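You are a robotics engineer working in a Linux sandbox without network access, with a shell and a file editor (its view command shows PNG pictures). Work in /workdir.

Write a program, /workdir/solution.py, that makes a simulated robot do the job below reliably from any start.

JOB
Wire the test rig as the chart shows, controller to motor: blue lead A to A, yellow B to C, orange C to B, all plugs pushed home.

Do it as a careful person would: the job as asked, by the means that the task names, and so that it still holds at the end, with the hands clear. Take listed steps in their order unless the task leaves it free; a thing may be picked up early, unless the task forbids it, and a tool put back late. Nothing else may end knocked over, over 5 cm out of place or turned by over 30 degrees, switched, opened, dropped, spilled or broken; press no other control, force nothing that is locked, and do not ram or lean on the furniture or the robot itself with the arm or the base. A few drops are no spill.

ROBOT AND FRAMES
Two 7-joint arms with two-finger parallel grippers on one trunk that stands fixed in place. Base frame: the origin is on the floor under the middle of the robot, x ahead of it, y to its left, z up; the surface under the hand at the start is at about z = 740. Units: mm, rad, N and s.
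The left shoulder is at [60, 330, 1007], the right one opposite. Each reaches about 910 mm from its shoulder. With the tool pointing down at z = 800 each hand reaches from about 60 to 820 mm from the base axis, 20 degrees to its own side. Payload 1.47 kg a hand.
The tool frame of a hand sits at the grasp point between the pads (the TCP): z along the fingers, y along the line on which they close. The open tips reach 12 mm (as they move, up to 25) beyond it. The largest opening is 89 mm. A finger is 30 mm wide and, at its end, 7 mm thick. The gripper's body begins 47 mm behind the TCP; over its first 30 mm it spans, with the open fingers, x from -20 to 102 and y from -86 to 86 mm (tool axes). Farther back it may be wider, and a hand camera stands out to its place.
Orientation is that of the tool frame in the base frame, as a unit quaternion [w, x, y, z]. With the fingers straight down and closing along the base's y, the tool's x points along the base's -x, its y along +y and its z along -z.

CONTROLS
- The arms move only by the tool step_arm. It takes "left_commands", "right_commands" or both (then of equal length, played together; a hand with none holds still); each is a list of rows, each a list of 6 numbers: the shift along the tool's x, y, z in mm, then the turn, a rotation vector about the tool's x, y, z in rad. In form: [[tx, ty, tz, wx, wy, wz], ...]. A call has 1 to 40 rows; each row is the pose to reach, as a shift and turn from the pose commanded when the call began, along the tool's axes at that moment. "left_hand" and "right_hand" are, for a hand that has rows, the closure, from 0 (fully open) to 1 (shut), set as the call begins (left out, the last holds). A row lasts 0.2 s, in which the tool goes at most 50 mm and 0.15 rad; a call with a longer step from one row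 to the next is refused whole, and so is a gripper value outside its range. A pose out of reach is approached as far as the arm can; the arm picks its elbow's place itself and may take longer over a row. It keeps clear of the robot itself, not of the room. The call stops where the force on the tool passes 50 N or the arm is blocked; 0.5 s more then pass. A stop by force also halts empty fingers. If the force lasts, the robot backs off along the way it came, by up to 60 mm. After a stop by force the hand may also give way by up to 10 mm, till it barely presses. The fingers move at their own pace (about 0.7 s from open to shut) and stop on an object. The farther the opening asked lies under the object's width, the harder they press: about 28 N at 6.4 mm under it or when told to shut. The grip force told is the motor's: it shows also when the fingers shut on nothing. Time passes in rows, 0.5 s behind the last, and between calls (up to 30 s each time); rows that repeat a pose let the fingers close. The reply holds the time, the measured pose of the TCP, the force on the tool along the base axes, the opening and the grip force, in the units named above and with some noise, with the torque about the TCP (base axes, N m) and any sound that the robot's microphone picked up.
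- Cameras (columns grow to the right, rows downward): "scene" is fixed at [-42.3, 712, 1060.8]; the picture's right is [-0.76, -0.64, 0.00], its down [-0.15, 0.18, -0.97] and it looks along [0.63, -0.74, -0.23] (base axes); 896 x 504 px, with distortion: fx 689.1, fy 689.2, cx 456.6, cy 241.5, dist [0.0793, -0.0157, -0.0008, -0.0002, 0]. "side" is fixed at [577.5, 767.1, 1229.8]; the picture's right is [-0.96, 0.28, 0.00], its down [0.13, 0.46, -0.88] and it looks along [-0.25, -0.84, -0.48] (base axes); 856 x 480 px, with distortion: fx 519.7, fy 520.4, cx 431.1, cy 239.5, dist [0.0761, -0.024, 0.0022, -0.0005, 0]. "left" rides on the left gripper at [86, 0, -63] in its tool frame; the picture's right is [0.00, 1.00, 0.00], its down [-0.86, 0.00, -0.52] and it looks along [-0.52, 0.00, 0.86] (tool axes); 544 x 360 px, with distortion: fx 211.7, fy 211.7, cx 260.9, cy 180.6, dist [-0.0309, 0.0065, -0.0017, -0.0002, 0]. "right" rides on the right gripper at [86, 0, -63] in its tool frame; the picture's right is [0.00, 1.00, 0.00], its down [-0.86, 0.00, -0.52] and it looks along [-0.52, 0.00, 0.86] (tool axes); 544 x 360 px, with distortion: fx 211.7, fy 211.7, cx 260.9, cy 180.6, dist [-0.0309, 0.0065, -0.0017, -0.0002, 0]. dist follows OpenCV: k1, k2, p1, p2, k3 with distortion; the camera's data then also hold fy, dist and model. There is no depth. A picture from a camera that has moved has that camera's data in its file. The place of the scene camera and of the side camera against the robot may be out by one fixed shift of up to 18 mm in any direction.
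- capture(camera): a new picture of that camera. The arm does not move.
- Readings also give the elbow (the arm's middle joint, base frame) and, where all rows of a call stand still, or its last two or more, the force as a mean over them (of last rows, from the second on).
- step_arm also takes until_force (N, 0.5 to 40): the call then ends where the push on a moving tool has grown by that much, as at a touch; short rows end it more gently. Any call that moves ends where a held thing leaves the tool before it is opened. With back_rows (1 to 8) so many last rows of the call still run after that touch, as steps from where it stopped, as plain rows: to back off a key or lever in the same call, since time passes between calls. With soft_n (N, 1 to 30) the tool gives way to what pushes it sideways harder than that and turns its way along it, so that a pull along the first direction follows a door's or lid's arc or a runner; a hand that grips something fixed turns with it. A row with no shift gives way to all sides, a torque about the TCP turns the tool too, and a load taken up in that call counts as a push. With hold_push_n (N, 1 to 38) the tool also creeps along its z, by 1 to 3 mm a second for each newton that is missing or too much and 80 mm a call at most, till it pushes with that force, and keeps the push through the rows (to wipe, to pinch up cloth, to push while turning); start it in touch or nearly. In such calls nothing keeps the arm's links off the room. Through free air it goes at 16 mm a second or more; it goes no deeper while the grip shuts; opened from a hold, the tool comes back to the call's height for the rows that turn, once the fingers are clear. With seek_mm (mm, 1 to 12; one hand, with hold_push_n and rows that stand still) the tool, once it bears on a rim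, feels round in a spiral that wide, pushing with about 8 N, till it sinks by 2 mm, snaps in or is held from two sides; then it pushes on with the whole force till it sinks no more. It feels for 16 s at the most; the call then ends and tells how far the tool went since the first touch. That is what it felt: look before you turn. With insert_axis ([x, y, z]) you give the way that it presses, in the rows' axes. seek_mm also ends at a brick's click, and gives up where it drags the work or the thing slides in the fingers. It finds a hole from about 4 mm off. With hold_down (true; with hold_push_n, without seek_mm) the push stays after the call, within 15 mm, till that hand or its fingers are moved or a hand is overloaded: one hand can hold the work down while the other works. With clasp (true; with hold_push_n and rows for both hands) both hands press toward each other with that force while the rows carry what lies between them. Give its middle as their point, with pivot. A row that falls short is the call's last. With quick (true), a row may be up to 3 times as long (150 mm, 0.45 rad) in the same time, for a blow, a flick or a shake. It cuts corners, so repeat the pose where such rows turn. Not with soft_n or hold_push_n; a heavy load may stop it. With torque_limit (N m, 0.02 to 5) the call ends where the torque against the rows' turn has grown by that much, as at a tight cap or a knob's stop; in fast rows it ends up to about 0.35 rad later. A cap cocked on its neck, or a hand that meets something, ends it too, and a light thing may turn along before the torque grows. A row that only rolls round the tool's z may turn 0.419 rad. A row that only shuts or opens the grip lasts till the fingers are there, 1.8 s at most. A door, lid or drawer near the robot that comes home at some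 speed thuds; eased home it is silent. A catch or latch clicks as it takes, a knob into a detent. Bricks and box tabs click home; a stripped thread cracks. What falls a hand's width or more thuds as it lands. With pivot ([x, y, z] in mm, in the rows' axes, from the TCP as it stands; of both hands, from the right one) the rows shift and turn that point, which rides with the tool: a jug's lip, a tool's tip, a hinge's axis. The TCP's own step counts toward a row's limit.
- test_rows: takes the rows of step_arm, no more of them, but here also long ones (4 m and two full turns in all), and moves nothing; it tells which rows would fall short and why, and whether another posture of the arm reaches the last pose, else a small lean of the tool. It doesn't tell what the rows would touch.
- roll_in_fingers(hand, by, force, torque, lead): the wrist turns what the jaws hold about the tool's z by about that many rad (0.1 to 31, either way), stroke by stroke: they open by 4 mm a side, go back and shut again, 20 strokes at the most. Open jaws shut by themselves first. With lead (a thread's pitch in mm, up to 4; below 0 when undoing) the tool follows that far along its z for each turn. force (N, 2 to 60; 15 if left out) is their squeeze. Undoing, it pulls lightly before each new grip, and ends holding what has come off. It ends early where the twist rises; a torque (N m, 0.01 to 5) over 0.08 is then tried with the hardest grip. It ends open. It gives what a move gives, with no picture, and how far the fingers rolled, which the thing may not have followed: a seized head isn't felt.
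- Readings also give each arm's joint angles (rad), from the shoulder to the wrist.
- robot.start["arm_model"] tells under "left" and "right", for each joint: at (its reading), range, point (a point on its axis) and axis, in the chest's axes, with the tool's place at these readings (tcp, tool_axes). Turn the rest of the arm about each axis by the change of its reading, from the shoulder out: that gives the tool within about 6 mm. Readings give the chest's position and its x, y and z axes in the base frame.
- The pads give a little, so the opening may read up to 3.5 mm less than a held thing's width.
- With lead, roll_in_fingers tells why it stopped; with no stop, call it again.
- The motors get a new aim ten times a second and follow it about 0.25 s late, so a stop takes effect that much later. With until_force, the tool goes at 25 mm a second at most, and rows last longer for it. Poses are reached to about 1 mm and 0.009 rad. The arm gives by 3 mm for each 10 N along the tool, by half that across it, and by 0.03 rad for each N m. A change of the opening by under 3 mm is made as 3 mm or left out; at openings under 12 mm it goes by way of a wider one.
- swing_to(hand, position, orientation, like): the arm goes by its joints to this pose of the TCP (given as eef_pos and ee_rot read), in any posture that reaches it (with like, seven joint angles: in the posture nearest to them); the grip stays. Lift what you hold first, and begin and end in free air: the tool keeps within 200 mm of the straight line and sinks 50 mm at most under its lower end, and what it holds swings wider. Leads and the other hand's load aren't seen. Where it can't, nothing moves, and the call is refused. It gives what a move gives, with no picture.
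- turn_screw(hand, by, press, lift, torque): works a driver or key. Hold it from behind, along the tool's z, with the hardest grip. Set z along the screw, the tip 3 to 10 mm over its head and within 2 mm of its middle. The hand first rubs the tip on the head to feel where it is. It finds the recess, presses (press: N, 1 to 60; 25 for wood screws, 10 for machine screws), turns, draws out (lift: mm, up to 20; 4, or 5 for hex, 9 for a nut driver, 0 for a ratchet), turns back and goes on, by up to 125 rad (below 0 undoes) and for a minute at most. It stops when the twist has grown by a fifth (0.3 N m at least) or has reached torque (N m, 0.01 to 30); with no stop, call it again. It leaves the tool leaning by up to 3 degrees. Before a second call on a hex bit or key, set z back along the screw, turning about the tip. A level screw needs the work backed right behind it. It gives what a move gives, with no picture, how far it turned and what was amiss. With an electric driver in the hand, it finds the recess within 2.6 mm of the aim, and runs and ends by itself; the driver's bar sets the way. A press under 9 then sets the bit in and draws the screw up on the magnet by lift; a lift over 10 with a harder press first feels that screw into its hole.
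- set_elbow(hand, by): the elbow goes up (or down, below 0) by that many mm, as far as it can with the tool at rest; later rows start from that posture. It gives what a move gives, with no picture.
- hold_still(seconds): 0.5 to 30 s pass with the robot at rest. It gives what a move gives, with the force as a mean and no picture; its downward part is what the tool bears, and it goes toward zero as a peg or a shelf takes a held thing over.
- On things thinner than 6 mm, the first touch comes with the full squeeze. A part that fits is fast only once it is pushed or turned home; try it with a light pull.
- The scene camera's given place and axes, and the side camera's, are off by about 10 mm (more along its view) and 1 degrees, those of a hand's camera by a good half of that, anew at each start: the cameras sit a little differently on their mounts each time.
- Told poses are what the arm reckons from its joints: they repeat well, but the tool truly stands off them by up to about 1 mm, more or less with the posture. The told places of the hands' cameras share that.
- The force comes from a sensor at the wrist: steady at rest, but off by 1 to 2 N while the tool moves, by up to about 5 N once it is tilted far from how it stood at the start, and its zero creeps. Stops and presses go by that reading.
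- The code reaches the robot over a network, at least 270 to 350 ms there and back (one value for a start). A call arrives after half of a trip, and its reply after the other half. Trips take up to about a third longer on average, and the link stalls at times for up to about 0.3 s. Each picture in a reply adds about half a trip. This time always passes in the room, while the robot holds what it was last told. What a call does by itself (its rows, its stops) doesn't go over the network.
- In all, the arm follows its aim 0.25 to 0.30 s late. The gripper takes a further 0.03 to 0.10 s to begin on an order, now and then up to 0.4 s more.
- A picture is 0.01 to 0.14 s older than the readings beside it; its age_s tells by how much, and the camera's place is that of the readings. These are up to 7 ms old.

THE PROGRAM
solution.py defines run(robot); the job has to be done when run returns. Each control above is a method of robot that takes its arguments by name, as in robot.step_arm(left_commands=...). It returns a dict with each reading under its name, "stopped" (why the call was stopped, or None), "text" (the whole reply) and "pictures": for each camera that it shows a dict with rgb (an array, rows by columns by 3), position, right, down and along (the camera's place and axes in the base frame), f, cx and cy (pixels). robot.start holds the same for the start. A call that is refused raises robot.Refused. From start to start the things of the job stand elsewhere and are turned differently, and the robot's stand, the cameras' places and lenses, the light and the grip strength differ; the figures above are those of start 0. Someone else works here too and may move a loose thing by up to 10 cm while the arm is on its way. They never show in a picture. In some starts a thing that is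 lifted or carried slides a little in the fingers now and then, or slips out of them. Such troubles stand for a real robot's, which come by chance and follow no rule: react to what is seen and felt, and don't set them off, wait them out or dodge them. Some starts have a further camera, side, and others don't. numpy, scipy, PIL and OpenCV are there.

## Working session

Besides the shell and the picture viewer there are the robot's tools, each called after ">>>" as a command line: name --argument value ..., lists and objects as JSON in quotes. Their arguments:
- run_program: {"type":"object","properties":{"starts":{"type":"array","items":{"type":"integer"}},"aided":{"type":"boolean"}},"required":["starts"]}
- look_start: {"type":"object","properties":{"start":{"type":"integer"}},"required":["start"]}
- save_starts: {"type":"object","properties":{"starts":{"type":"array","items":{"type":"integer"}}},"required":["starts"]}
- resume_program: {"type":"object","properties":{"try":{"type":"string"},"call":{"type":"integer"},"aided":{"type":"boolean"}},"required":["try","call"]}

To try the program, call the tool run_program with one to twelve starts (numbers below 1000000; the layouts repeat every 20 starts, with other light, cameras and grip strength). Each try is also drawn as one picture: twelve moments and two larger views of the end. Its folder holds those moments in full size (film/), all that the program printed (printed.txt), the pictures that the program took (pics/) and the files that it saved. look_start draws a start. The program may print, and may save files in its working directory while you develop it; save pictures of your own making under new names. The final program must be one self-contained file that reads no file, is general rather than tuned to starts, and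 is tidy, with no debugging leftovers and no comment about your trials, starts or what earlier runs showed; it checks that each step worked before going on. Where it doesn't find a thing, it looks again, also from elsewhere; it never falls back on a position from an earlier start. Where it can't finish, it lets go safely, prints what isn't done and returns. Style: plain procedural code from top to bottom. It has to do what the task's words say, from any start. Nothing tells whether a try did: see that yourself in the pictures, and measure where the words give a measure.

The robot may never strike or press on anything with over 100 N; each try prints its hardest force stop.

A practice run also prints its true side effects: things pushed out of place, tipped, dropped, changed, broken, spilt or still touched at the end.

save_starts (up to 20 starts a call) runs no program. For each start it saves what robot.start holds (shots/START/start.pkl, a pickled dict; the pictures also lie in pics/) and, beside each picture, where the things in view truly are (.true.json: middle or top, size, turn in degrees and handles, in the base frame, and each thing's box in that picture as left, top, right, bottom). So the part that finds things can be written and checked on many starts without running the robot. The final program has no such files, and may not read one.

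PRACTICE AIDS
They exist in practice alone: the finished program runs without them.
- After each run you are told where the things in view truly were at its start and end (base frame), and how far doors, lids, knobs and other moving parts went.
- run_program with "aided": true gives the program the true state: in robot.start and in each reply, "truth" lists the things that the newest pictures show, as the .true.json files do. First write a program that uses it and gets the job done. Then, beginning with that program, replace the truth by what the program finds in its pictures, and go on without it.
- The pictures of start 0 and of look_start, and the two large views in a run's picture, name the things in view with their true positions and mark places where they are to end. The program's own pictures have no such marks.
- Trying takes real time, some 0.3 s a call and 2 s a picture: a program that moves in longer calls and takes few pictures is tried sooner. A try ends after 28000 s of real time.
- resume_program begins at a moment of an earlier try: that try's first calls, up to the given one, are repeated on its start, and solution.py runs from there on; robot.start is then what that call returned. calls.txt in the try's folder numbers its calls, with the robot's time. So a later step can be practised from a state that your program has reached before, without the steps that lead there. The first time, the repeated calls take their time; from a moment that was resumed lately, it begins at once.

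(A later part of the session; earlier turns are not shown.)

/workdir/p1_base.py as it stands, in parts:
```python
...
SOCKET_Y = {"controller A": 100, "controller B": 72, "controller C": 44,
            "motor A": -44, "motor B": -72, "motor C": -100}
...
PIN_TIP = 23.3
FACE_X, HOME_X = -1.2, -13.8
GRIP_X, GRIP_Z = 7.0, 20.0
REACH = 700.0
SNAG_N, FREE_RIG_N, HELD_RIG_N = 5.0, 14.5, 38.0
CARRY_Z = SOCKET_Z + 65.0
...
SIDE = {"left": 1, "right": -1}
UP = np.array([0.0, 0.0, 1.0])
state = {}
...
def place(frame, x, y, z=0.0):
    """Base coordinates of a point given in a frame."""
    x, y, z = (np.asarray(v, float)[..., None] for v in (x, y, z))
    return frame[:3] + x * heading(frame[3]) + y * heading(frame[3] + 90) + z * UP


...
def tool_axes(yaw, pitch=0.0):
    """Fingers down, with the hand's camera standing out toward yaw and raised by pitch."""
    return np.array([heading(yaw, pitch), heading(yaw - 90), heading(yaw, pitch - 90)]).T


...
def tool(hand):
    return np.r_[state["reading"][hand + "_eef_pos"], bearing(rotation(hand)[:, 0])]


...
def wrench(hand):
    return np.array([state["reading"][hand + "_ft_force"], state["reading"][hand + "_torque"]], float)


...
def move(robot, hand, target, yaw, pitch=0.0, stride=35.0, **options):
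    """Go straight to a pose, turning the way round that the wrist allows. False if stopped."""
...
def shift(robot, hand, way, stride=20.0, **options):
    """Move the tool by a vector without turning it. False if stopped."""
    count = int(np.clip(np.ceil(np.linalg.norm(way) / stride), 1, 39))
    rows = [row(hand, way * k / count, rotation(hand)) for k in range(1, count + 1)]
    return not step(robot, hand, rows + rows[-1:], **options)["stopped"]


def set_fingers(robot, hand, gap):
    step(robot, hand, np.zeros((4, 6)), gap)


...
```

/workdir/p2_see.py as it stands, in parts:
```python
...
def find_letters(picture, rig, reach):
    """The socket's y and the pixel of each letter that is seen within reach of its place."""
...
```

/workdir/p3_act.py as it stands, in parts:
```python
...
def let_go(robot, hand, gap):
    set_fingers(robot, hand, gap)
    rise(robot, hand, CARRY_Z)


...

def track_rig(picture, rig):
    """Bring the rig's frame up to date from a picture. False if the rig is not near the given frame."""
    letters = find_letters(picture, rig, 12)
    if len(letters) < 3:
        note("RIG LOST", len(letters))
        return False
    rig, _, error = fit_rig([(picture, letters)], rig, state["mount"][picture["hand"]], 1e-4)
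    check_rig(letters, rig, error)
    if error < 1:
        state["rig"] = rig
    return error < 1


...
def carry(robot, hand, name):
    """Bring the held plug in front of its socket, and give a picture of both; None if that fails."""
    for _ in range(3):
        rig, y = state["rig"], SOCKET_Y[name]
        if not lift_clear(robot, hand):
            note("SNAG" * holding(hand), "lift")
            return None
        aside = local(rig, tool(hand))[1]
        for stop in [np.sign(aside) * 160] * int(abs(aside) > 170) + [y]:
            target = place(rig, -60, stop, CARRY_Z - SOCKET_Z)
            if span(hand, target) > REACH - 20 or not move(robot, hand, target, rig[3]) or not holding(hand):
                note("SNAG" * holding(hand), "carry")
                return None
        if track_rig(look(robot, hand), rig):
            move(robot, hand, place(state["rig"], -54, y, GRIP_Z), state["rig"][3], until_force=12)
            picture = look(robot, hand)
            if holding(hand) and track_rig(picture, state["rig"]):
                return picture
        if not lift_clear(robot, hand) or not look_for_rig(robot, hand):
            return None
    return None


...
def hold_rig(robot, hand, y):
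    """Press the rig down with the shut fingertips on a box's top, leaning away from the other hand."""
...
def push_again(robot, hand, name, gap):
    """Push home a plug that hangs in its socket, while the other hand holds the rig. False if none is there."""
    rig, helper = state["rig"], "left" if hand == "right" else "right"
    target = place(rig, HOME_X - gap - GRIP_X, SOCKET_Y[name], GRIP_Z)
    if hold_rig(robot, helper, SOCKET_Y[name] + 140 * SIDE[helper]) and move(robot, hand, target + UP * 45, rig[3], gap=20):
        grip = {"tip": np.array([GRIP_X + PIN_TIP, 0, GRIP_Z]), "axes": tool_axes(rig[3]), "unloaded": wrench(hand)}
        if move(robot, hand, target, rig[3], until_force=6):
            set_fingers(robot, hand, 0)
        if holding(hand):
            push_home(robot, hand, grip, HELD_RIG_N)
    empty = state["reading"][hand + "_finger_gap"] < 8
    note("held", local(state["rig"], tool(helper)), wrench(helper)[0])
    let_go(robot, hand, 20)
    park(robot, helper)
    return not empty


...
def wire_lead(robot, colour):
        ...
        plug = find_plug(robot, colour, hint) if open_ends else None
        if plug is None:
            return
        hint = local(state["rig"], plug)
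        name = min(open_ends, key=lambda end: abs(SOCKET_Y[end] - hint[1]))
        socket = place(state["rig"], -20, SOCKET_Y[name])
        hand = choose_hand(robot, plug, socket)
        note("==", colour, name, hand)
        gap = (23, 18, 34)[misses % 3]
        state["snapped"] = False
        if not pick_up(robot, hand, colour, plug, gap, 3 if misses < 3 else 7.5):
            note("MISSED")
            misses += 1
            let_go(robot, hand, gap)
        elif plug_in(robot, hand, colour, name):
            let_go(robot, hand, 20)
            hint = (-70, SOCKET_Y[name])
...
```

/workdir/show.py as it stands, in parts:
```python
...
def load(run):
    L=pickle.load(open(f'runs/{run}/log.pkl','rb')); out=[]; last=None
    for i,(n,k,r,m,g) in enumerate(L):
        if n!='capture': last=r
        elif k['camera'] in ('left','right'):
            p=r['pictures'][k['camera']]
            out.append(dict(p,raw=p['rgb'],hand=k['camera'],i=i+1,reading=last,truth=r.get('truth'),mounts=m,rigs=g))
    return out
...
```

```bash
cd /workdir; cat dbg.py; cat mk.sh; cat stats.py; cat t12.py
```

```text
import pickle, time, traceback, sys
NOTES = []
def say(*a):
    NOTES.append(" ".join(str(v) for v in a))
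np.set_printoptions(precision=2, suppress=True, linewidth=220)
def note(*a):
    say("%6.1f" % state["reading"]["time_s"], *[round(float(v), 2) if isinstance(v, (float, np.floating)) else v for v in a])
def true_plug(point):
    plugs = [t for t in SPY[0].truth or [] if "bullet" in t["name"]]
    return min(plugs, key=lambda t: np.linalg.norm(t["centre"] - point[:3])) if plugs else None
def check_table(colour, plug, match):
    t = true_plug(plug)
    note("table", colour, "at", local(state["rig"], plug), "yaw", wrap(plug[3] - state["rig"][3]), "pitch", plug[4], "match", match, *([] if t is None else ["| TRUE off", local(plug, np.array(t["centre"])), wrap(t["yaw"] + 90 - plug[3]), t["tilt"] - 90]))
def check_hand(hand, T, plug, match):
    t = true_plug(plug)
    note("hand", hand, local(T, plug), "pitch", plug[4], "match", match, "gap", state["reading"][hand + "_finger_gap"], *([] if t is None else ["| TRUE", local(T, np.array(t["centre"])), t["tilt"] - 90]))
def check_rig(letters, rig, error):
    if np.linalg.norm(rig - state["rig"]) > 1 or error > 0.3:
        note("rig", len(letters), local(state["rig"], rig), rig[3] - state["rig"][3], error)
def check_push(hand, grip):
    z = np.r_[0, 0, 0, state["rig"][3]]; tip = grip["tip"]
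    force, torque = wrench(hand) - grip["unloaded"]
    R = rotation(hand); q = local(state["rig"], tool(hand)[:3] + R @ tip)
    moment = torque - np.cross(R @ tip - 4 * heading(z[3]), force) / 1000
    q[1] -= min(SOCKET_Y.values(), key=lambda y: abs(y - q[1]))
    note("   push", q.round(1), "F", local(z, force).round(1), "M", local(z, moment), "ypr", np.array([tool(hand)[3] - z[3], np.degrees(R[2, 0]), np.degrees(R[2, 1])]).round(1), "SNAP" if state["snapped"] else "")
CAP = 800
SPY = [None]
class Spy:
    def __init__(self, robot):
        self.robot, self.start, self.Refused, self.log, self.truth = robot, robot.start, robot.Refused, [], None
    def __getattr__(self, name):
        def call(**kw):
            if len(self.log) > CAP: raise RuntimeError("call cap")
            r = getattr(self.robot, name)(**kw)
            if name != "test_rows":
                self.log.append((name, kw, dict(r), {h: m.copy() for h, m in state.get("mount", {}).items()}, state.get("rig")))
            if name == "capture": self.truth = r.get("truth")
            odd = [l for l in r["text"].split("\n") if not l.startswith(("left_", "right_", "chest", "time_s", "taken", "left joints", "right joints", "stops so far"))]
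            odd = [l for l in odd if "as much as was asked" not in l]
            if odd and name != "test_rows": say("   [%d %s t=%s] %s" % (len(self.log), name, r.get("time_s"), odd))
            return r
        return call
main_run = run
def run(robot):
    spy = Spy(robot)
    state.clear(); NOTES.clear()
    SPY[0] = spy
    try:
        main_run(spy)
    except Exception:
        print(traceback.format_exc())
    finally:
        el = np.array([r[2]["right_elbow"] + r[2]["left_elbow"] for r in spy.log[1:] if "right_elbow" in r[2]] or [[0] * 6])
        print("calls", len(spy.log), "min right elbow y", el[:, 1].min(), "max left elbow y", el[:, 4].max())
        pickle.dump(spy.log, open("log.pkl", "wb"))
        open("notes.txt", "w").write("\n".join(NOTES) + "\n")
        print(" | ".join(l.strip()[:70] for l in NOTES if any(k in l for k in ("MISSED", "DROPPED", "REGRASP", "AGAIN", "LOST", "MOVED", "SEEK", "HANGING", "SNAG", "LEVEL")))[:900])
cd /workdir; cat p1_base.py p2_see.py p3_act.py dbg.py > solution.py; python -c "import solution"
import sys,re
for run in sys.argv[1:]:
    print(run); cur=None
    for l in open(f'runs/{run}/notes.txt'):
        m=re.search(r'push \[(.*?)\] F \[(.*?)\]',l)
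        if '==' in l or 'AGAIN' in l:
            if cur: print('   ',cur)
            cur=l.strip()[:40].ljust(36)+'|'; sn=False; pk=0; n=0
        elif m and cur:
            d=float(m.group(1).split()[0]); f=-float(m.group(2).split()[0])
            if 'SNAP' in l:
                if not sn: cur+=' peak %.0f SNAP'%pk; sn=True
                n+=1
                if n<=4: cur+=' %.1f:%.0f'%(d,f)
            else: pk=max(pk,f)
        elif cur and re.search(r'hand (left|right)',l) and 'reach' in prev: cur+=' p%.0f'%float(l.split('pitch')[1].split()[0])+('/'+l.split()[-1] if 'TRUE' in l else '')
        elif cur and ' rig ' in l and len(cur)<150: cur+=' R'+re.sub(r'\s+',' ',l[l.index('['):l.rindex(' ')])
        elif cur and 'seat' in l and 'seat' not in cur: cur+=(' peak %.0f NOSNAP'%pk if not sn else '')+' seat %.1f'%-float(l.split('[')[1].split()[0])
        elif cur and re.search('MISSED|DROPPED|REGRASP|SEEK|LOST|MOVED|LEVEL|SNAG',l): cur+=' '+re.search('MISSED|DROPPED|REGRASP|SEEK|LOST|MOVED|LEVEL|SNAG',l).group(0)
        prev=l
    print('   ',cur)
from show import *
run,a,b=sys.argv[1],float(sys.argv[2]),float(sys.argv[3]); n=int(sys.argv[4]) if len(sys.argv)>4 else 12
ims=[]
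for p in load(run):
    t=p['reading']['time_s']
    if a<=t<=b:
        im=p['raw'].copy(); cv2.putText(im,'%d t=%.0f %s'%(p['i'],t,p['hand']),(5,350),0,.6,(255,0,0),2); ims.append(im)
save('v/a.png',grid(ims[:n],3))
```

```bash
cd /workdir; grep -v "push \[\| hold " runs/016_start15/notes.txt | grep -A7 AGAIN | cut -c1-330 | head -90
```

```text
 223.9 AGAIN 4.12
   [125 step_arm t=260.0] ['heard: snap']
 269.0 held [13.97 87.9  48.04] [ 1.4  0.6 33. ]
 281.0 seat motor A [ 0.    0.47 -0.48] match 0.73
 288.0 free yellow [(1.63, array([ 45., 419., -25.])), (1.48, array([ 44., 375., -27.]))]
 288.0 == yellow controller B left
 291.0 free yellow [(1.68, array([ 51., 374., -25.])), (1.66, array([ 48., 419., -25.]))]
 296.3 table yellow at [ 51.59 374.57 -23.04] yaw 4.68 pitch 6.91 match 0.85 | TRUE off [ 0.44 -0.67 -0.04] -0.56 0
--
 361.4 AGAIN 4.33
 383.9 held [ 13.68 -61.48  47.44] [-1.1 -1.   2.8]
 395.0 seat controller B [-4.34  0.26 -0.01] match 0.68
 395.0 AGAIN 4.34
 418.7 held [ 11.64 -60.25  47.63] [0.2 0.3 0. ]
 429.8 seat controller B [-4.32  0.25 -0.02] match 0.68
 432.8 free yellow [(1.74, array([-89., 203., -24.]))]
 432.8 == yellow motor C left
 437.0 free yellow [(1.79, array([-91., 205., -24.]))]
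 442.2 table yellow at [-90.33 204.85 -28.27] yaw 54.82 pitch 0.95 match 0.72 | TRUE off [-0.47 -0.62 -1.87] 0.08 0
 449.6 touch [-7.4  -0.1  17.93] 
--
 518.7 AGAIN 4.66
   [273 step_arm t=555.8] ['heard: snap']
 565.0 held [12.85 32.45 48.34] [ 1.6  0.6 34.6]
 577.4 seat motor C [0.04 0.56 0.03] match 0.64
 584.0 free orange []
 591.0 free orange [(1.77, array([  47., -311.,  -25.])), (1.75, array([  41., -355.,  -26.]))]
 591.0 == orange motor B right
 593.8 free orange [(1.86, array([  43., -354.,  -24.])), (1.77, array([  49., -311.,  -25.]))]
--
 660.4 AGAIN 4.02
 685.1 held [13.13 60.31 47.83] [-0.2 -1.5  1.4]
 696.4 seat motor B [-4.06  0.13  0.02] match 0.73
 696.4 AGAIN 4.06
 720.3 held [14.02 59.67 48.05] [-0.4 -1.6  1.5]
 731.5 seat motor B [-4.04  0.22 -0.  ] match 0.73
 734.6 free orange [(1.87, array([ -85., -204.,  -24.]))]
 734.6 == orange controller C right
 738.7 free orange [(1.86, array([ -87., -205.,  -25.]))]
 744.0 table orange at [ -87.2  -205.21  -28.89] yaw -52.82 pitch -0.43 match 0.8 | TRUE off [-0.97  1.17 -1.11] -0.2 0
 750.4 touch [-7.28 -0.23 18.39] 
--
 821.3 AGAIN 4.51
   [427 step_arm t=855.0] ['heard: snap']
 864.1 held [ 13.73 -60.22  47.5 ] [ 1.6  0.5 31.5]
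 875.3 seat controller B [ 0.03 -0.22  0.05] match 0.65
 877.4 seat controller C [-0.03 -0.31  0.04] match 0.64
 885.4 rig 6 [-1.18 -2.05 -0.14] -0.23 0.07
 885.4 seat motor A [-0.2   1.06 -0.45] match 0.72
 887.5 seat motor B [-4.11  1.16  0.03] match 0.73
 887.5 AGAIN 4.11
 911.3 held [13.07 60.62 48.2 ] [-0.2 -1.4  1.4]
 922.7 seat motor B [-4.18  1.15  0.06] match 0.73
 922.7 AGAIN 4.18
 945.3 held [13.98 60.39 48.31] [-0.4 -1.2  1.3]
 956.5 seat motor B [-4.21  1.19  0.  ] match 0.73
 958.5 seat motor C [-0.21  0.97  0.05] match 0.64
 961.6 search 0.92 [470.34 -20.77 776.     0.95]
 968.7 seat motor C [-0.34  1.02  0.01] match 0.65
 970.8 seat motor B [-4.2   1.22  0.04] match 0.73
 970.8 AGAIN 4.2
 994.8 held [13.01 60.6  48.38] [-0.5 -1.1  1.2]
1006.0 seat motor B [-4.23  1.12  0.03] match 0.73
1006.0 AGAIN 4.23
1028.6 held [13.74 60.92 48.08] [-0.4 -1.1  1.6]
1039.8 seat motor B [-4.24  1.19  0.02] match 0.73
1042.0 seat motor A [-0.22  1.05 -0.46] match 0.71
1050.0 rig 6 [1.23 2.31 0.15] 0.24 0.1
1050.0 seat controller C [ 0.01 -0.34  0.04] match 0.64
1053.5 seat controller B [ 0.09 -0.5   0.04] match 0.66
1055.7 seat controller A [-0.26 -0.57 -0.52] match 0.7
--
1079.5 AGAIN 4.28
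1102.3 held [13.35 59.8  48.29] [-0.2 -1.1  1.3]
1113.6 seat motor B [-4.31  1.22  0.  ] match 0.73
1113.6 AGAIN 4.31
1137.7 held [13.32 60.41 48.2 ] [-0.1 -1.6  1.3]
1148.8 seat motor B [-4.34  1.24 -0.02] match 0.73
1151.0 seat motor C [-0.24  1.04  0.02] match 0.64
1154.0 search 0.94 [470.25 -20.57 776.     0.92]
```

```bash
cd /workdir; grep -v "push \[\| hold " runs/016_start38/notes.txt | grep -A7 AGAIN | cut -c1-330 | head -50; cat show.py; ls runs | tail -30
```

```text
 574.0 AGAIN 4.64
 598.1 held [ 12.12 -88.01  47.28] [0.4 0.1 0.6]
 609.4 seat controller C [-4.6  -0.5   0.06] match 0.71
 609.4 AGAIN 4.6
 632.5 held [ 13.1  -88.3   47.17] [0.  0.3 1. ]
 644.7 seat controller C [-4.55 -0.86  0.07] match 0.7
 647.0 seat controller A [-0.18 -0.38 -0.53] match 0.75
 649.2 seat controller B [-0.03 -0.4   0.13] match 0.65
 651.2 seat controller C [-4.63 -0.86  0.06] match 0.71
 651.2 AGAIN 4.63
   [338 step_arm t=691.7] ['heard: snap']
 700.9 held [ 13.25 -87.29  47.14] [ 1.4 -1.4 32.4]
 713.0 seat controller C [-0.05 -0.    0.09] match 0.65
 721.0 rig 6 [-1.55 -1.25 -0.34] 0.09 0.07
 721.0 seat motor A [-0.06  0.78 -0.41] match 0.73
 729.5 seat motor B [-0.02  0.85  0.09] match 0.66
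 737.8 seat motor C [-0.08  1.01  0.05] match 0.66
from geo import *
import sys,time
exec(open('p1_base.py').read()); exec(open('p2_see.py').read())
def note(*a): pass
check_hand=check_rig=check_table=note
def load(run):
    L=pickle.load(open(f'runs/{run}/log.pkl','rb')); out=[]; last=None
    for i,(n,k,r,m,g) in enumerate(L):
        if n!='capture': last=r
        elif k['camera'] in ('left','right'):
            p=r['pictures'][k['camera']]
            out.append(dict(p,raw=p['rgb'],hand=k['camera'],i=i+1,reading=last,truth=r.get('truth'),mounts=m,rigs=g))
    return out
def use(p,gain=1):
    state['mount']=p['mounts']; state['reading']=p['reading']
    return developed(dict(p,rgb=np.clip(p['raw']*float(gain),0,255).astype(np.uint8)),p['hand'])
def crop(p,X,half=45,z=5,pose=None,txt=''):
    u,v=project(p,X); u=int(np.clip(u,0,543));v=int(np.clip(v,0,359))
    im=np.pad(p['raw'],((300,300),(300,300),(0,0)))[v+300-half:v+300+half,u+300-half:u+300+half]
    im=cv2.resize(im,None,fx=z,fy=z,interpolation=cv2.INTER_CUBIC); cv2.putText(im,str(p['i'])+' '+txt,(5,20),0,.55,(255,0,0),2)
    if pose is not None:
        for s in outline(p,pose[None],.5):
            for q in s[0]: cv2.circle(im,tuple(int(w) for w in (q-[u-half,v-half]+.5)*z),1,(0,255,0),-1)
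    return im
009_start1
009_start10
009_start3
009_start4
010_start10
010_start3
011_start11
011_start5
011_start6
011_start7
011_start8
011_start9
015_start12
015_start13
015_start14
015_start15
015_start16
015_start17
015_start18
015_start19
015_start22
015_start27
015_start5
015_start60
016_start15
016_start22
016_start38
016_start49
016_start61
016_start76
```

```bash
cd /workdir; cat > t21.py <<'E'
import pickle,sys,numpy as np
np.set_printoptions(precision=1,suppress=True,linewidth=200)
run,a,b=sys.argv[1],float(sys.argv[2]),float(sys.argv[3])
L=pickle.load(open(f'runs/{run}/log.pkl','rb'))
for i,(n,k,r,m,g) in enumerate(L):
    t=r.get('time_s')
    if t and a<=t<=b and n!='capture':
        h='left' if 'left_commands' in k or k.get('hand')=='left' else 'right'
        print(i+1,n,h,t,len(k.get(h+'_commands',[])),{x:y for x,y in k.items() if 'commands' not in x and x not in('like','orientation','position')},np.array(r[h+'_eef_pos']),np.array(r[h+'_ft_force']),r[h+'_finger_gap'],r['stopped'])
E
python t21.py 016_start15 361 386; echo;  python t21.py 016_start15 660 686; echo; python t21.py 016_start15 223 256; echo;python t21.py 016_start38 574 599
```

```text
175 step_arm left 361.4 6 {'left_hand': 0.6741573033707865} [381.6  57.6 840.8] [-0.1 -0.7  0.9] 28.8 None
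177 step_arm right 366.1 15 {'right_hand': 1.0} [477.8 -75.5 874.6] [ 0.   0.1 -0.1] 0.0 None
178 step_arm right 369.6 7 {'until_force': 4} [478.9 -78.1 823.3] [0.1 0.1 0.4] 0.0 stopped in row 7 (right hand): the force on the tool changed by as much as was asked; the commanded pose now lies on the row's line, as far along as the tool got
179 step_arm right 370.8 2 {} [479.2 -77.9 823.3] [-0.9 -1.4  7.7] 0.0 None
180 step_arm right 372.1 2 {} [479.2 -77.9 823.3] [-1.8 -1.3 12.6] 0.0 None
181 step_arm right 373.4 2 {} [479.  -77.9 823.4] [-1.4 -1.6 18.8] 0.0 None
182 step_arm right 374.8 2 {} [478.9 -77.9 823.4] [-1.3 -2.6 23.8] 0.0 None
183 step_arm right 376.1 2 {} [478.8 -77.9 823.4] [-0.7 -1.4 27.8] 0.0 None
184 step_arm right 377.3 2 {} [478.7 -78.  823.4] [-0.8 -0.9 30.9] 0.0 None
185 step_arm right 378.6 2 {} [478.5 -78.  823.4] [ 2.1 -0.3 30.9] 0.0 None
186 step_arm left 380.9 7 {'left_hand': 0.7752808988764045} [441.2  56.2 841.4] [-0.4 -0.7  0.9] 19.9 None
187 step_arm left 383.9 3 {'until_force': 6} [442.   56.4 798.3] [-0.8 -1.2  1.6] 19.9 stopped in row 3 (left hand): the force on the tool changed by as much as was asked; the commanded pose now lies on the row's line, as far along as the tool got
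188 step_arm left 385.6 4 {'left_hand': 0.7752808988764045} [442.2  56.5 798.4] [-0.3 -0.8  1.2] 19.9 None

326 step_arm right 660.4 7 {'right_hand': 0.6741573033707865} [384.8 -94.4 840.9] [-0.2 -0.2  0.1] 28.8 None
328 step_arm left 665.8 15 {'left_hand': 1.0} [480.6  40.  873.6] [-0.2 -1.3  1.5] 0.0 None
329 step_arm left 669.3 7 {'until_force': 4} [481.8  39.7 823.8] [-0.6 -1.3  2.6] 0.0 stopped in row 7 (left hand): the force on the tool changed by as much as was asked; the commanded pose now lies on the row's line, as far along as the tool got
330 step_arm left 670.6 2 {} [482.2  39.5 823.8] [-1.2 -0.6  8.2] 0.0 None
331 step_arm left 671.9 2 {} [482.1  39.5 823.8] [-1.3  0.  12.7] 0.0 None
332 step_arm left 673.2 2 {} [482.   39.5 823.8] [-1.4  0.7 17.2] 0.0 None
333 step_arm left 674.5 2 {} [481.9  39.4 823.8] [-2.3  1.5 23.6] 0.0 None
334 step_arm left 675.9 2 {} [481.7  39.5 823.9] [-0.7  0.1 27.5] 0.0 None
335 step_arm left 677.1 2 {} [481.6  39.5 823.9] [-0.4  0.7 32.1] 0.0 None
336 step_arm left 678.5 2 {} [481.5  39.5 823.9] [ 1.3  0.2 32.5] 0.0 None
337 step_arm left 679.8 2 {} [481.4  39.6 823.9] [ 1.  -0.5 35.6] 0.0 None
338 step_arm right 682.1 7 {'right_hand': 0.7752808988764045} [445. -93. 841.] [-0.5 -0.2  0. ] 19.6 None
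339 step_arm right 685.1 3 {'until_force': 6} [446.  -93.6 798.2] [-0.5  0.2  0.2] 19.6 stopped in row 3 (right hand): the force on the tool changed by as much as was asked; the commanded pose now lies on the row's line, as far along as the tool got

104 step_arm right 223.9 11 {'right_hand': 0.6741573033707865} [379.4 -59.2 841.6] [-0.2 -1.1  0.1] 28.8 None
106 step_arm left 228.6 15 {'left_hand': 1.0} [478.6  67.6 875.8] [-0.4  0.   0.5] 0.0 None
107 step_arm left 232.0 7 {'until_force': 4} [480.7  69.2 823.8] [-0.4 -0.2  0.8] 0.0 stopped in row 7 (left hand): the force on the tool changed by as much as was asked; the commanded pose now lies on the row's line, as far along as the tool got
108 step_arm left 233.3 2 {} [480.9  69.  823.8] [-0.9  0.7  8. ] 0.0 None
109 step_arm left 234.6 2 {} [480.8  69.  823.8] [-0.7  0.7 12.4] 0.0 None
110 step_arm left 235.9 2 {} [480.7  69.  823.8] [-0.5  1.1 17.2] 0.0 None
111 step_arm left 237.2 2 {} [480.6  69.  823.8] [-2.4  1.2 24.3] 0.0 None
112 step_arm left 238.5 2 {} [480.5  68.9 823.8] [-1.4  2.1 28.5] 0.0 None
113 step_arm left 239.8 2 {} [480.4  69.  823.8] [-0.9  2.4 31.4] 0.0 None
114 step_arm left 241.1 2 {} [480.3  69.  823.9] [-0.3  1.3 32.2] 0.0 None
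115 step_arm left 242.4 2 {} [480.2  69.  823.9] [ 1.4  1.  32.9] 0.0 None
116 step_arm right 244.7 7 {'right_hand': 0.7752808988764045} [439.  -62.7 841. ] [-0.3 -0.4  0.1] 19.9 None
117 step_arm right 247.6 3 {'until_force': 6} [438.5 -61.6 795.7] [-0.3 -0.4  0. ] 19.9 None
118 step_arm right 249.5 4 {'right_hand': 1.0} [437.7 -61.1 795.9] [-1.   1.6  0.3] 12.3 None
119 step_arm right 251.1 3 {} [437.8 -61.1 796. ] [-5.1  0.9  2. ] 12.3 None
120 step_arm right 252.5 3 {} [437.9 -61.  796.1] [-9.4 -0.5  4. ] 12.3 None
121 step_arm right 254.0 3 {} [438.  -61.1 796.2] [-11.2   0.1   2.7] 12.3 None
122 step_arm right 255.5 3 {} [438.1 -61.1 796. ] [-15.1  -1.4   4.2] 12.3 None

275 step_arm left 574.0 10 {'left_hand': 0.6741573033707865} [380.4  80.7 840.6] [-0.1  0.3  0. ] 29.2 None
277 step_arm right 579.9 17 {'right_hand': 1.0} [453.9 -67.4 875. ] [0.1 0.1 0.6] 0.0 None
278 step_arm right 583.3 7 {'until_force': 4} [453.3 -66.4 823.3] [0.2 0.4 0.7] 0.0 stopped in row 7 (right hand): the force on the tool changed by as much as was asked; the commanded pose now lies on the row's line, as far along as the tool got
279 step_arm right 584.6 2 {} [453.5 -66.3 823.3] [-0.2 -0.4  6.4] 0.0 None
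280 step_arm right 585.9 2 {} [453.5 -66.2 823.3] [-2.5 -3.5 14.3] 0.0 None
281 step_arm right 587.3 2 {} [453.3 -66.2 823.3] [-1.5 -2.7 18.6] 0.0 None
282 step_arm right 588.7 2 {} [453.2 -66.3 823.4] [-1.3 -2.1 24.4] 0.0 None
283 step_arm right 590.0 2 {} [453.1 -66.3 823.4] [-2.1 -3.1 29.6] 0.0 None
284 step_arm right 591.3 2 {} [453.  -66.3 823.4] [-0.5 -3.3 32.2] 0.0 None
285 step_arm right 592.6 2 {} [452.9 -66.3 823.4] [ 0.8 -1.6 32.8] 0.0 None
286 step_arm left 594.9 7 {'left_hand': 0.7752808988764045} [440.4  70.3 841.7] [0.  0.2 0. ] 20.3 None
287 step_arm left 598.1 3 {'until_force': 6} [440.7  70.9 798. ] [-0.1  0.   0.8] 20.3 stopped in row 3 (left hand): the force on the tool changed by as much as was asked; the commanded pose now lies on the row's line, as far along as the tool got
```

```bash
cd /workdir; cat > e1.py <<'E'

def run(robot):
    np.set_printoptions(precision=2, suppress=True, linewidth=200)
    state.update(reading=robot.start, snapped=False)
    hand = "right"
    for gap in (20, 17):
        set_fingers(robot, hand, gap)
        z0 = tool(hand)[2]
        base = wrench(hand)
        shift(robot, hand, UP * (806 - z0))
        for k in range(8):
            shift(robot, hand, -UP * 1.5)
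            print(gap, state["reading"][hand + "_finger_gap"], tool(hand), (wrench(hand) - base).ravel(), "helper", wrench("left").ravel())
            if np.linalg.norm((wrench(hand) - base)[0]) > 15: break
        robot.capture(camera="right"); robot.capture(camera="left"); robot.capture(camera="scene")
        shift(robot, hand, UP * (841 - tool(hand)[2]))
E
cat p1_base.py e1.py > solution.py; grep -n "^ *33[789]\b" runs/016_start15/calls.txt | cut -c1-200
```

```text
337:337 679.8 s step_arm
338:338 682.1 s step_arm
339:339 685.1 s step_arm
```

>>> resume_program --try "016_start15" --call 338

```text
start 15: the program ran to its end; ended at 716 s after 28 calls; force stops 0; side effects: ph rig is still touched; picture: runs/017_start15/film.png
truly, at the start (base frame, mm): blue phase lead middle [436.0, 281.0, 750.0]; blue bullet plug middle [527.0, 308.0, 753.0], turned -87.0 degrees; blue bullet plug middle [529.0, 264.0, 753.0], turned -87.0 degrees; yellow phase lead middle [431.0, 371.0, 750.0]; yellow bullet plug middle [522.0, 398.0, 753.0], turned -87.0 degrees; yellow bullet plug middle [524.0, 354.0, 753.0], turned -87.0 degrees; orange phase lead middle [430.0, -340.0, 750.0]; orange bullet plug middle [524.0, -329.0, 753.0], turned -97.0 degrees; orange bullet plug middle [519.0, -373.0, 753.0], turned -97.0 degrees; first lead board middle [458.0, 327.0, 743.0], turned -87.0 degrees; motor test rig middle [516.0, -18.0, 774.0], turned -91.0 degrees; second lead board middle [455.0, -343.0, 743.0], turned -97.0 degrees; wiring chart middle [742.0, -17.0, 873.0], turned -106.0 degrees
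truly, at the end (base frame, mm): blue phase lead middle [385.0, 7.0, 761.0]; blue bullet plug middle [457.0, -63.0, 776.0], turned -91.0 degrees; blue bullet plug middle [454.0, 80.0, 776.0], turned -87.0 degrees; yellow phase lead middle [384.0, -37.0, 769.0]; yellow bullet plug middle [458.0, -119.0, 775.0], turned -89.0 degrees; yellow bullet plug middle [450.0, 52.0, 776.0], turned -86.0 degrees; orange phase lead middle [345.0, -121.0, 754.0]; orange bullet plug middle [453.0, -92.0, 776.0], turned -88.0 degrees; orange bullet plug middle [386.0, -226.0, 746.0], turned -142.0 degrees; motor test rig middle [521.0, -18.0, 774.0], turned -89.0 degrees; wiring chart middle [742.0, -17.0, 873.0], turned -106.0 degrees; second lead board middle [455.0, -343.0, 743.0], turned -97.0 degrees; first lead board middle [458.0, 327.0, 743.0], turned -87.0 degrees
20 19.6 [444.8  -93.2  804.5    1.03] [ 0.4   0.4  -0.1  -0.05  0.07  0.  ] helper [ 0.8  -0.4  35.9   0.6   0.07 -0.02]
20 19.6 [445.9  -93.1  802.9    1.03] [ 0.    0.4   0.2  -0.05  0.01 -0.01] helper [ 0.5  -0.4  35.7   0.61  0.04 -0.01]
20 19.6 [445.   -93.3  802.2    1.03] [ 0.1   0.2   0.2  -0.03  0.02  0.  ] helper [ 0.9  -0.4  35.8   0.61  0.09 -0.03]
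20 19.6 [445.   -93.2  800.2    1.03] [ 0.1   0.1   0.   -0.01  0.02 -0.01] helper [ 1.   -0.5  35.9   0.62  0.1  -0.04]
20 19.6 [445.8  -92.9  798.8    1.03] [ 0.1   0.7   0.2   0.01  0.03 -0.01] helper [ 0.8  -0.5  35.8   0.61  0.08 -0.01]
20 19.6 [445.6  -93.   798.     1.15] [ 0.4   0.8   2.1  -0.09  0.02  0.  ] helper [ 0.9  -0.4  35.7   0.59  0.08 -0.02]
20 19.6 [445.6  -92.8  797.4    1.26] [-0.8   1.7   4.3  -0.15  0.03 -0.03] helper [ 0.9  -0.4  35.6   0.58  0.07 -0.02]
20 19.6 [445.7  -92.6  796.9    1.15] [-0.9   1.7   5.6  -0.16  0.07 -0.03] helper [ 1.   -0.6  35.7   0.6   0.07 -0.02]
17 16.8 [446.   -93.6  803.9    1.15] [ 0.5   0.1  -0.1  -0.02  0.07  0.01] helper [ 0.3  -0.5  36.2   0.65  0.07  0.02]
17 16.8 [445.   -93.5  802.2    1.15] [ 0.3   0.2  -0.2  -0.03  0.05  0.01] helper [ 0.8  -0.5  35.5   0.61  0.08 -0.01]
17 16.8 [445.9  -93.6  800.9    1.15] [ 0.3   0.   -0.5  -0.01  0.06  0.01] helper [ 0.9  -0.4  35.4   0.57  0.06 -0.02]
17 16.8 [445.2  -93.3  799.2    1.15] [ 0.2   0.3   0.   -0.05  0.03  0.01] helper [ 0.8  -0.4  35.5   0.59  0.07 -0.02]
17 16.8 [446.   -93.7  797.7    1.15] [ 0.3  -0.1   0.    0.01  0.04  0.01] helper [ 0.7  -0.5  35.5   0.64  0.06 -0.01]
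17 16.8 [445.6  -93.1  796.9    1.15] [ 0.5   0.5   0.   -0.01  0.03  0.01] helper [ 0.5  -0.4  35.7   0.59  0.05  0.  ]
17 16.8 [445.3  -92.8  796.4    1.15] [ 0.5   1.    2.1  -0.07  0.04  0.02] helper [ 0.6  -0.7  35.7   0.64  0.05  0.  ]
17 16.5 [445.5  -92.8  795.9    1.15] [-1.    1.4   5.   -0.11  0.05 -0.02] helper [ 0.8  -0.7  35.3   0.61  0.05 -0.01]
```

```bash
cd /workdir; ls runs/017_start15/pics | tail; python - <<'E'
import cv2,glob,numpy as np
fs=sorted(glob.glob('runs/017_start15/pics/*.png'))
r=[f for f in fs if 'right' in f][-2]; l=[f for f in fs if 'left' in f][-2]; s=[f for f in fs if 'scene' in f][-2]
a=cv2.resize(cv2.imread(r)[120:360,130:400],None,fx=2.5,fy=2.5,interpolation=cv2.INTER_CUBIC)
b=cv2.imread(s)
h=max(a.shape[0],b.shape[0]); pad=lambda m:np.pad(m,((0,h-m.shape[0]),(0,0),(0,0)))
cv2.imwrite('v/a.png',np.hstack([pad(a),pad(b)]))
E
```

```text
400_left.json
400_left.png
401_scene.json
401_scene.png
413_right.json
413_right.png
414_left.json
414_left.png
415_scene.json
415_scene.png
```

View /workdir/v/a.png

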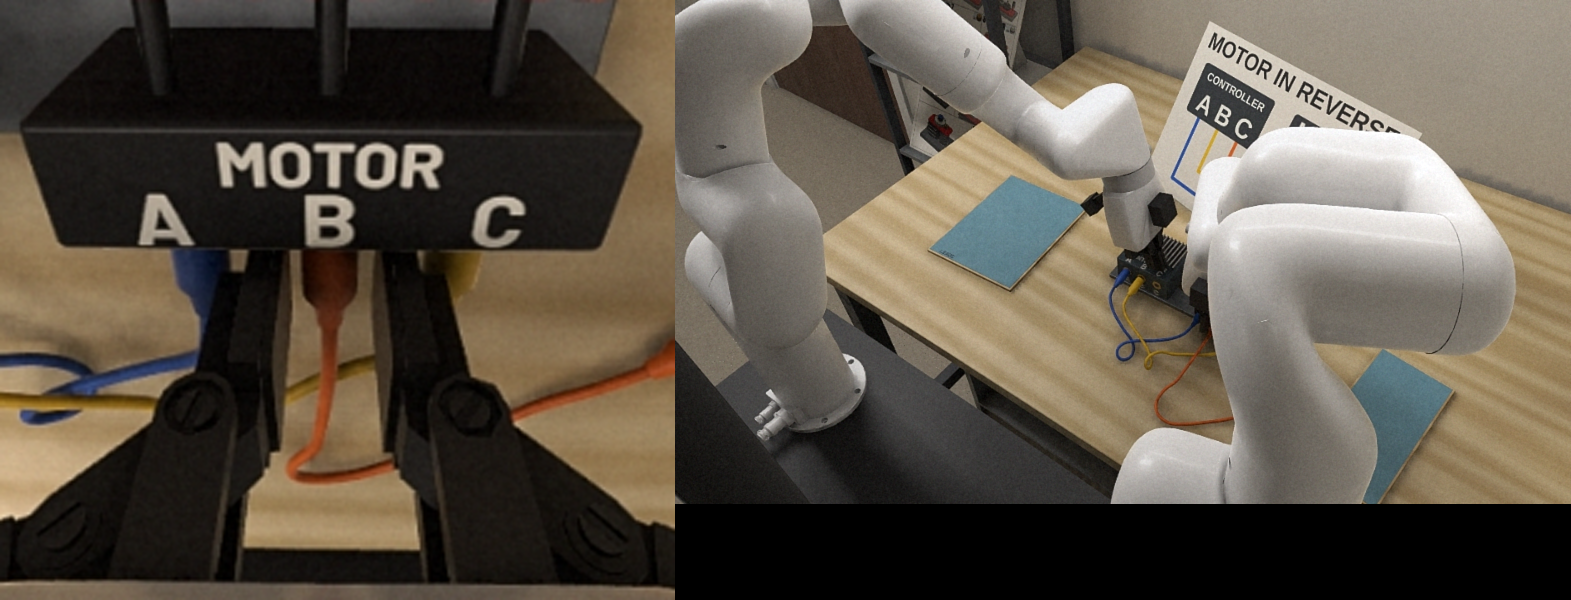

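```bash
cd /workdir; cp p1_base.py p1_v16.py; cp p2_see.py p2_v16.py; cp p3_act.py p3_v16.py; python - <<'E'
s=open('p3_act.py').read()
def rep(a,b,n=1):
    global s
    assert s.count(a)==n,(a,s.count(a)); s=s.replace(a,b)
rep('''def track_rig(picture, rig):''','''def track_rig(picture, rig, fewest=3):''')
rep('''    letters = find_letters(picture, rig, 12)
    if len(letters) < 3:''','''    letters = find_letters(picture, rig, 12)
    if len(letters) < fewest:''')
rep('''track_rig(picture, state["rig"]):
                return picture''','''track_rig(picture, state["rig"], fewest=2):
                return picture''')
rep('''    target = place(rig, HOME_X - gap - GRIP_X, SOCKET_Y[name], GRIP_Z)
    if hold_rig(robot, helper, SOCKET_Y[name] + 140 * SIDE[helper]) and move(robot, hand, target + UP * 45, rig[3], gap=20):
        grip = {"tip": np.array([GRIP_X + PIN_TIP, 0, GRIP_Z]), "axes": tool_axes(rig[3]), "unloaded": wrench(hand)}
        if move(robot, hand, target, rig[3], until_force=6):
''','''    tip, axes = np.array([GRIP_X + PIN_TIP, 0, GRIP_Z + 1.5]), tool_axes(rig[3])
    target = place(rig, HOME_X + PIN_TIP - gap, SOCKET_Y[name]) - axes @ tip
    if (hold_rig(robot, helper, SOCKET_Y[name] + 140 * SIDE[helper])
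            and move(robot, hand, target + UP * 45, rig[3], gap=SLIM_GAP)):
        grip = {"tip": tip, "axes": axes, "unloaded": wrench(hand)}
        if move(robot, hand, target, rig[3], until_force=10):
''')
rep("let_go(robot, hand, 20)","let_go(robot, hand, SLIM_GAP)",3)
rep("gap = (23, 18, 34)[misses % 3]","gap = (23, SLIM_GAP, 34)[misses % 3]")
open('p3_act.py','w').write(s)
s=open('p1_base.py').read()
rep("GRIP_X, GRIP_Z = 7.0, 20.0\n","GRIP_X, GRIP_Z = 7.0, 20.0\nSLIM_GAP = 17.5\n")
open('p1_base.py','w').write(s)
E
sh mk.sh
```

```text
(no output)
```

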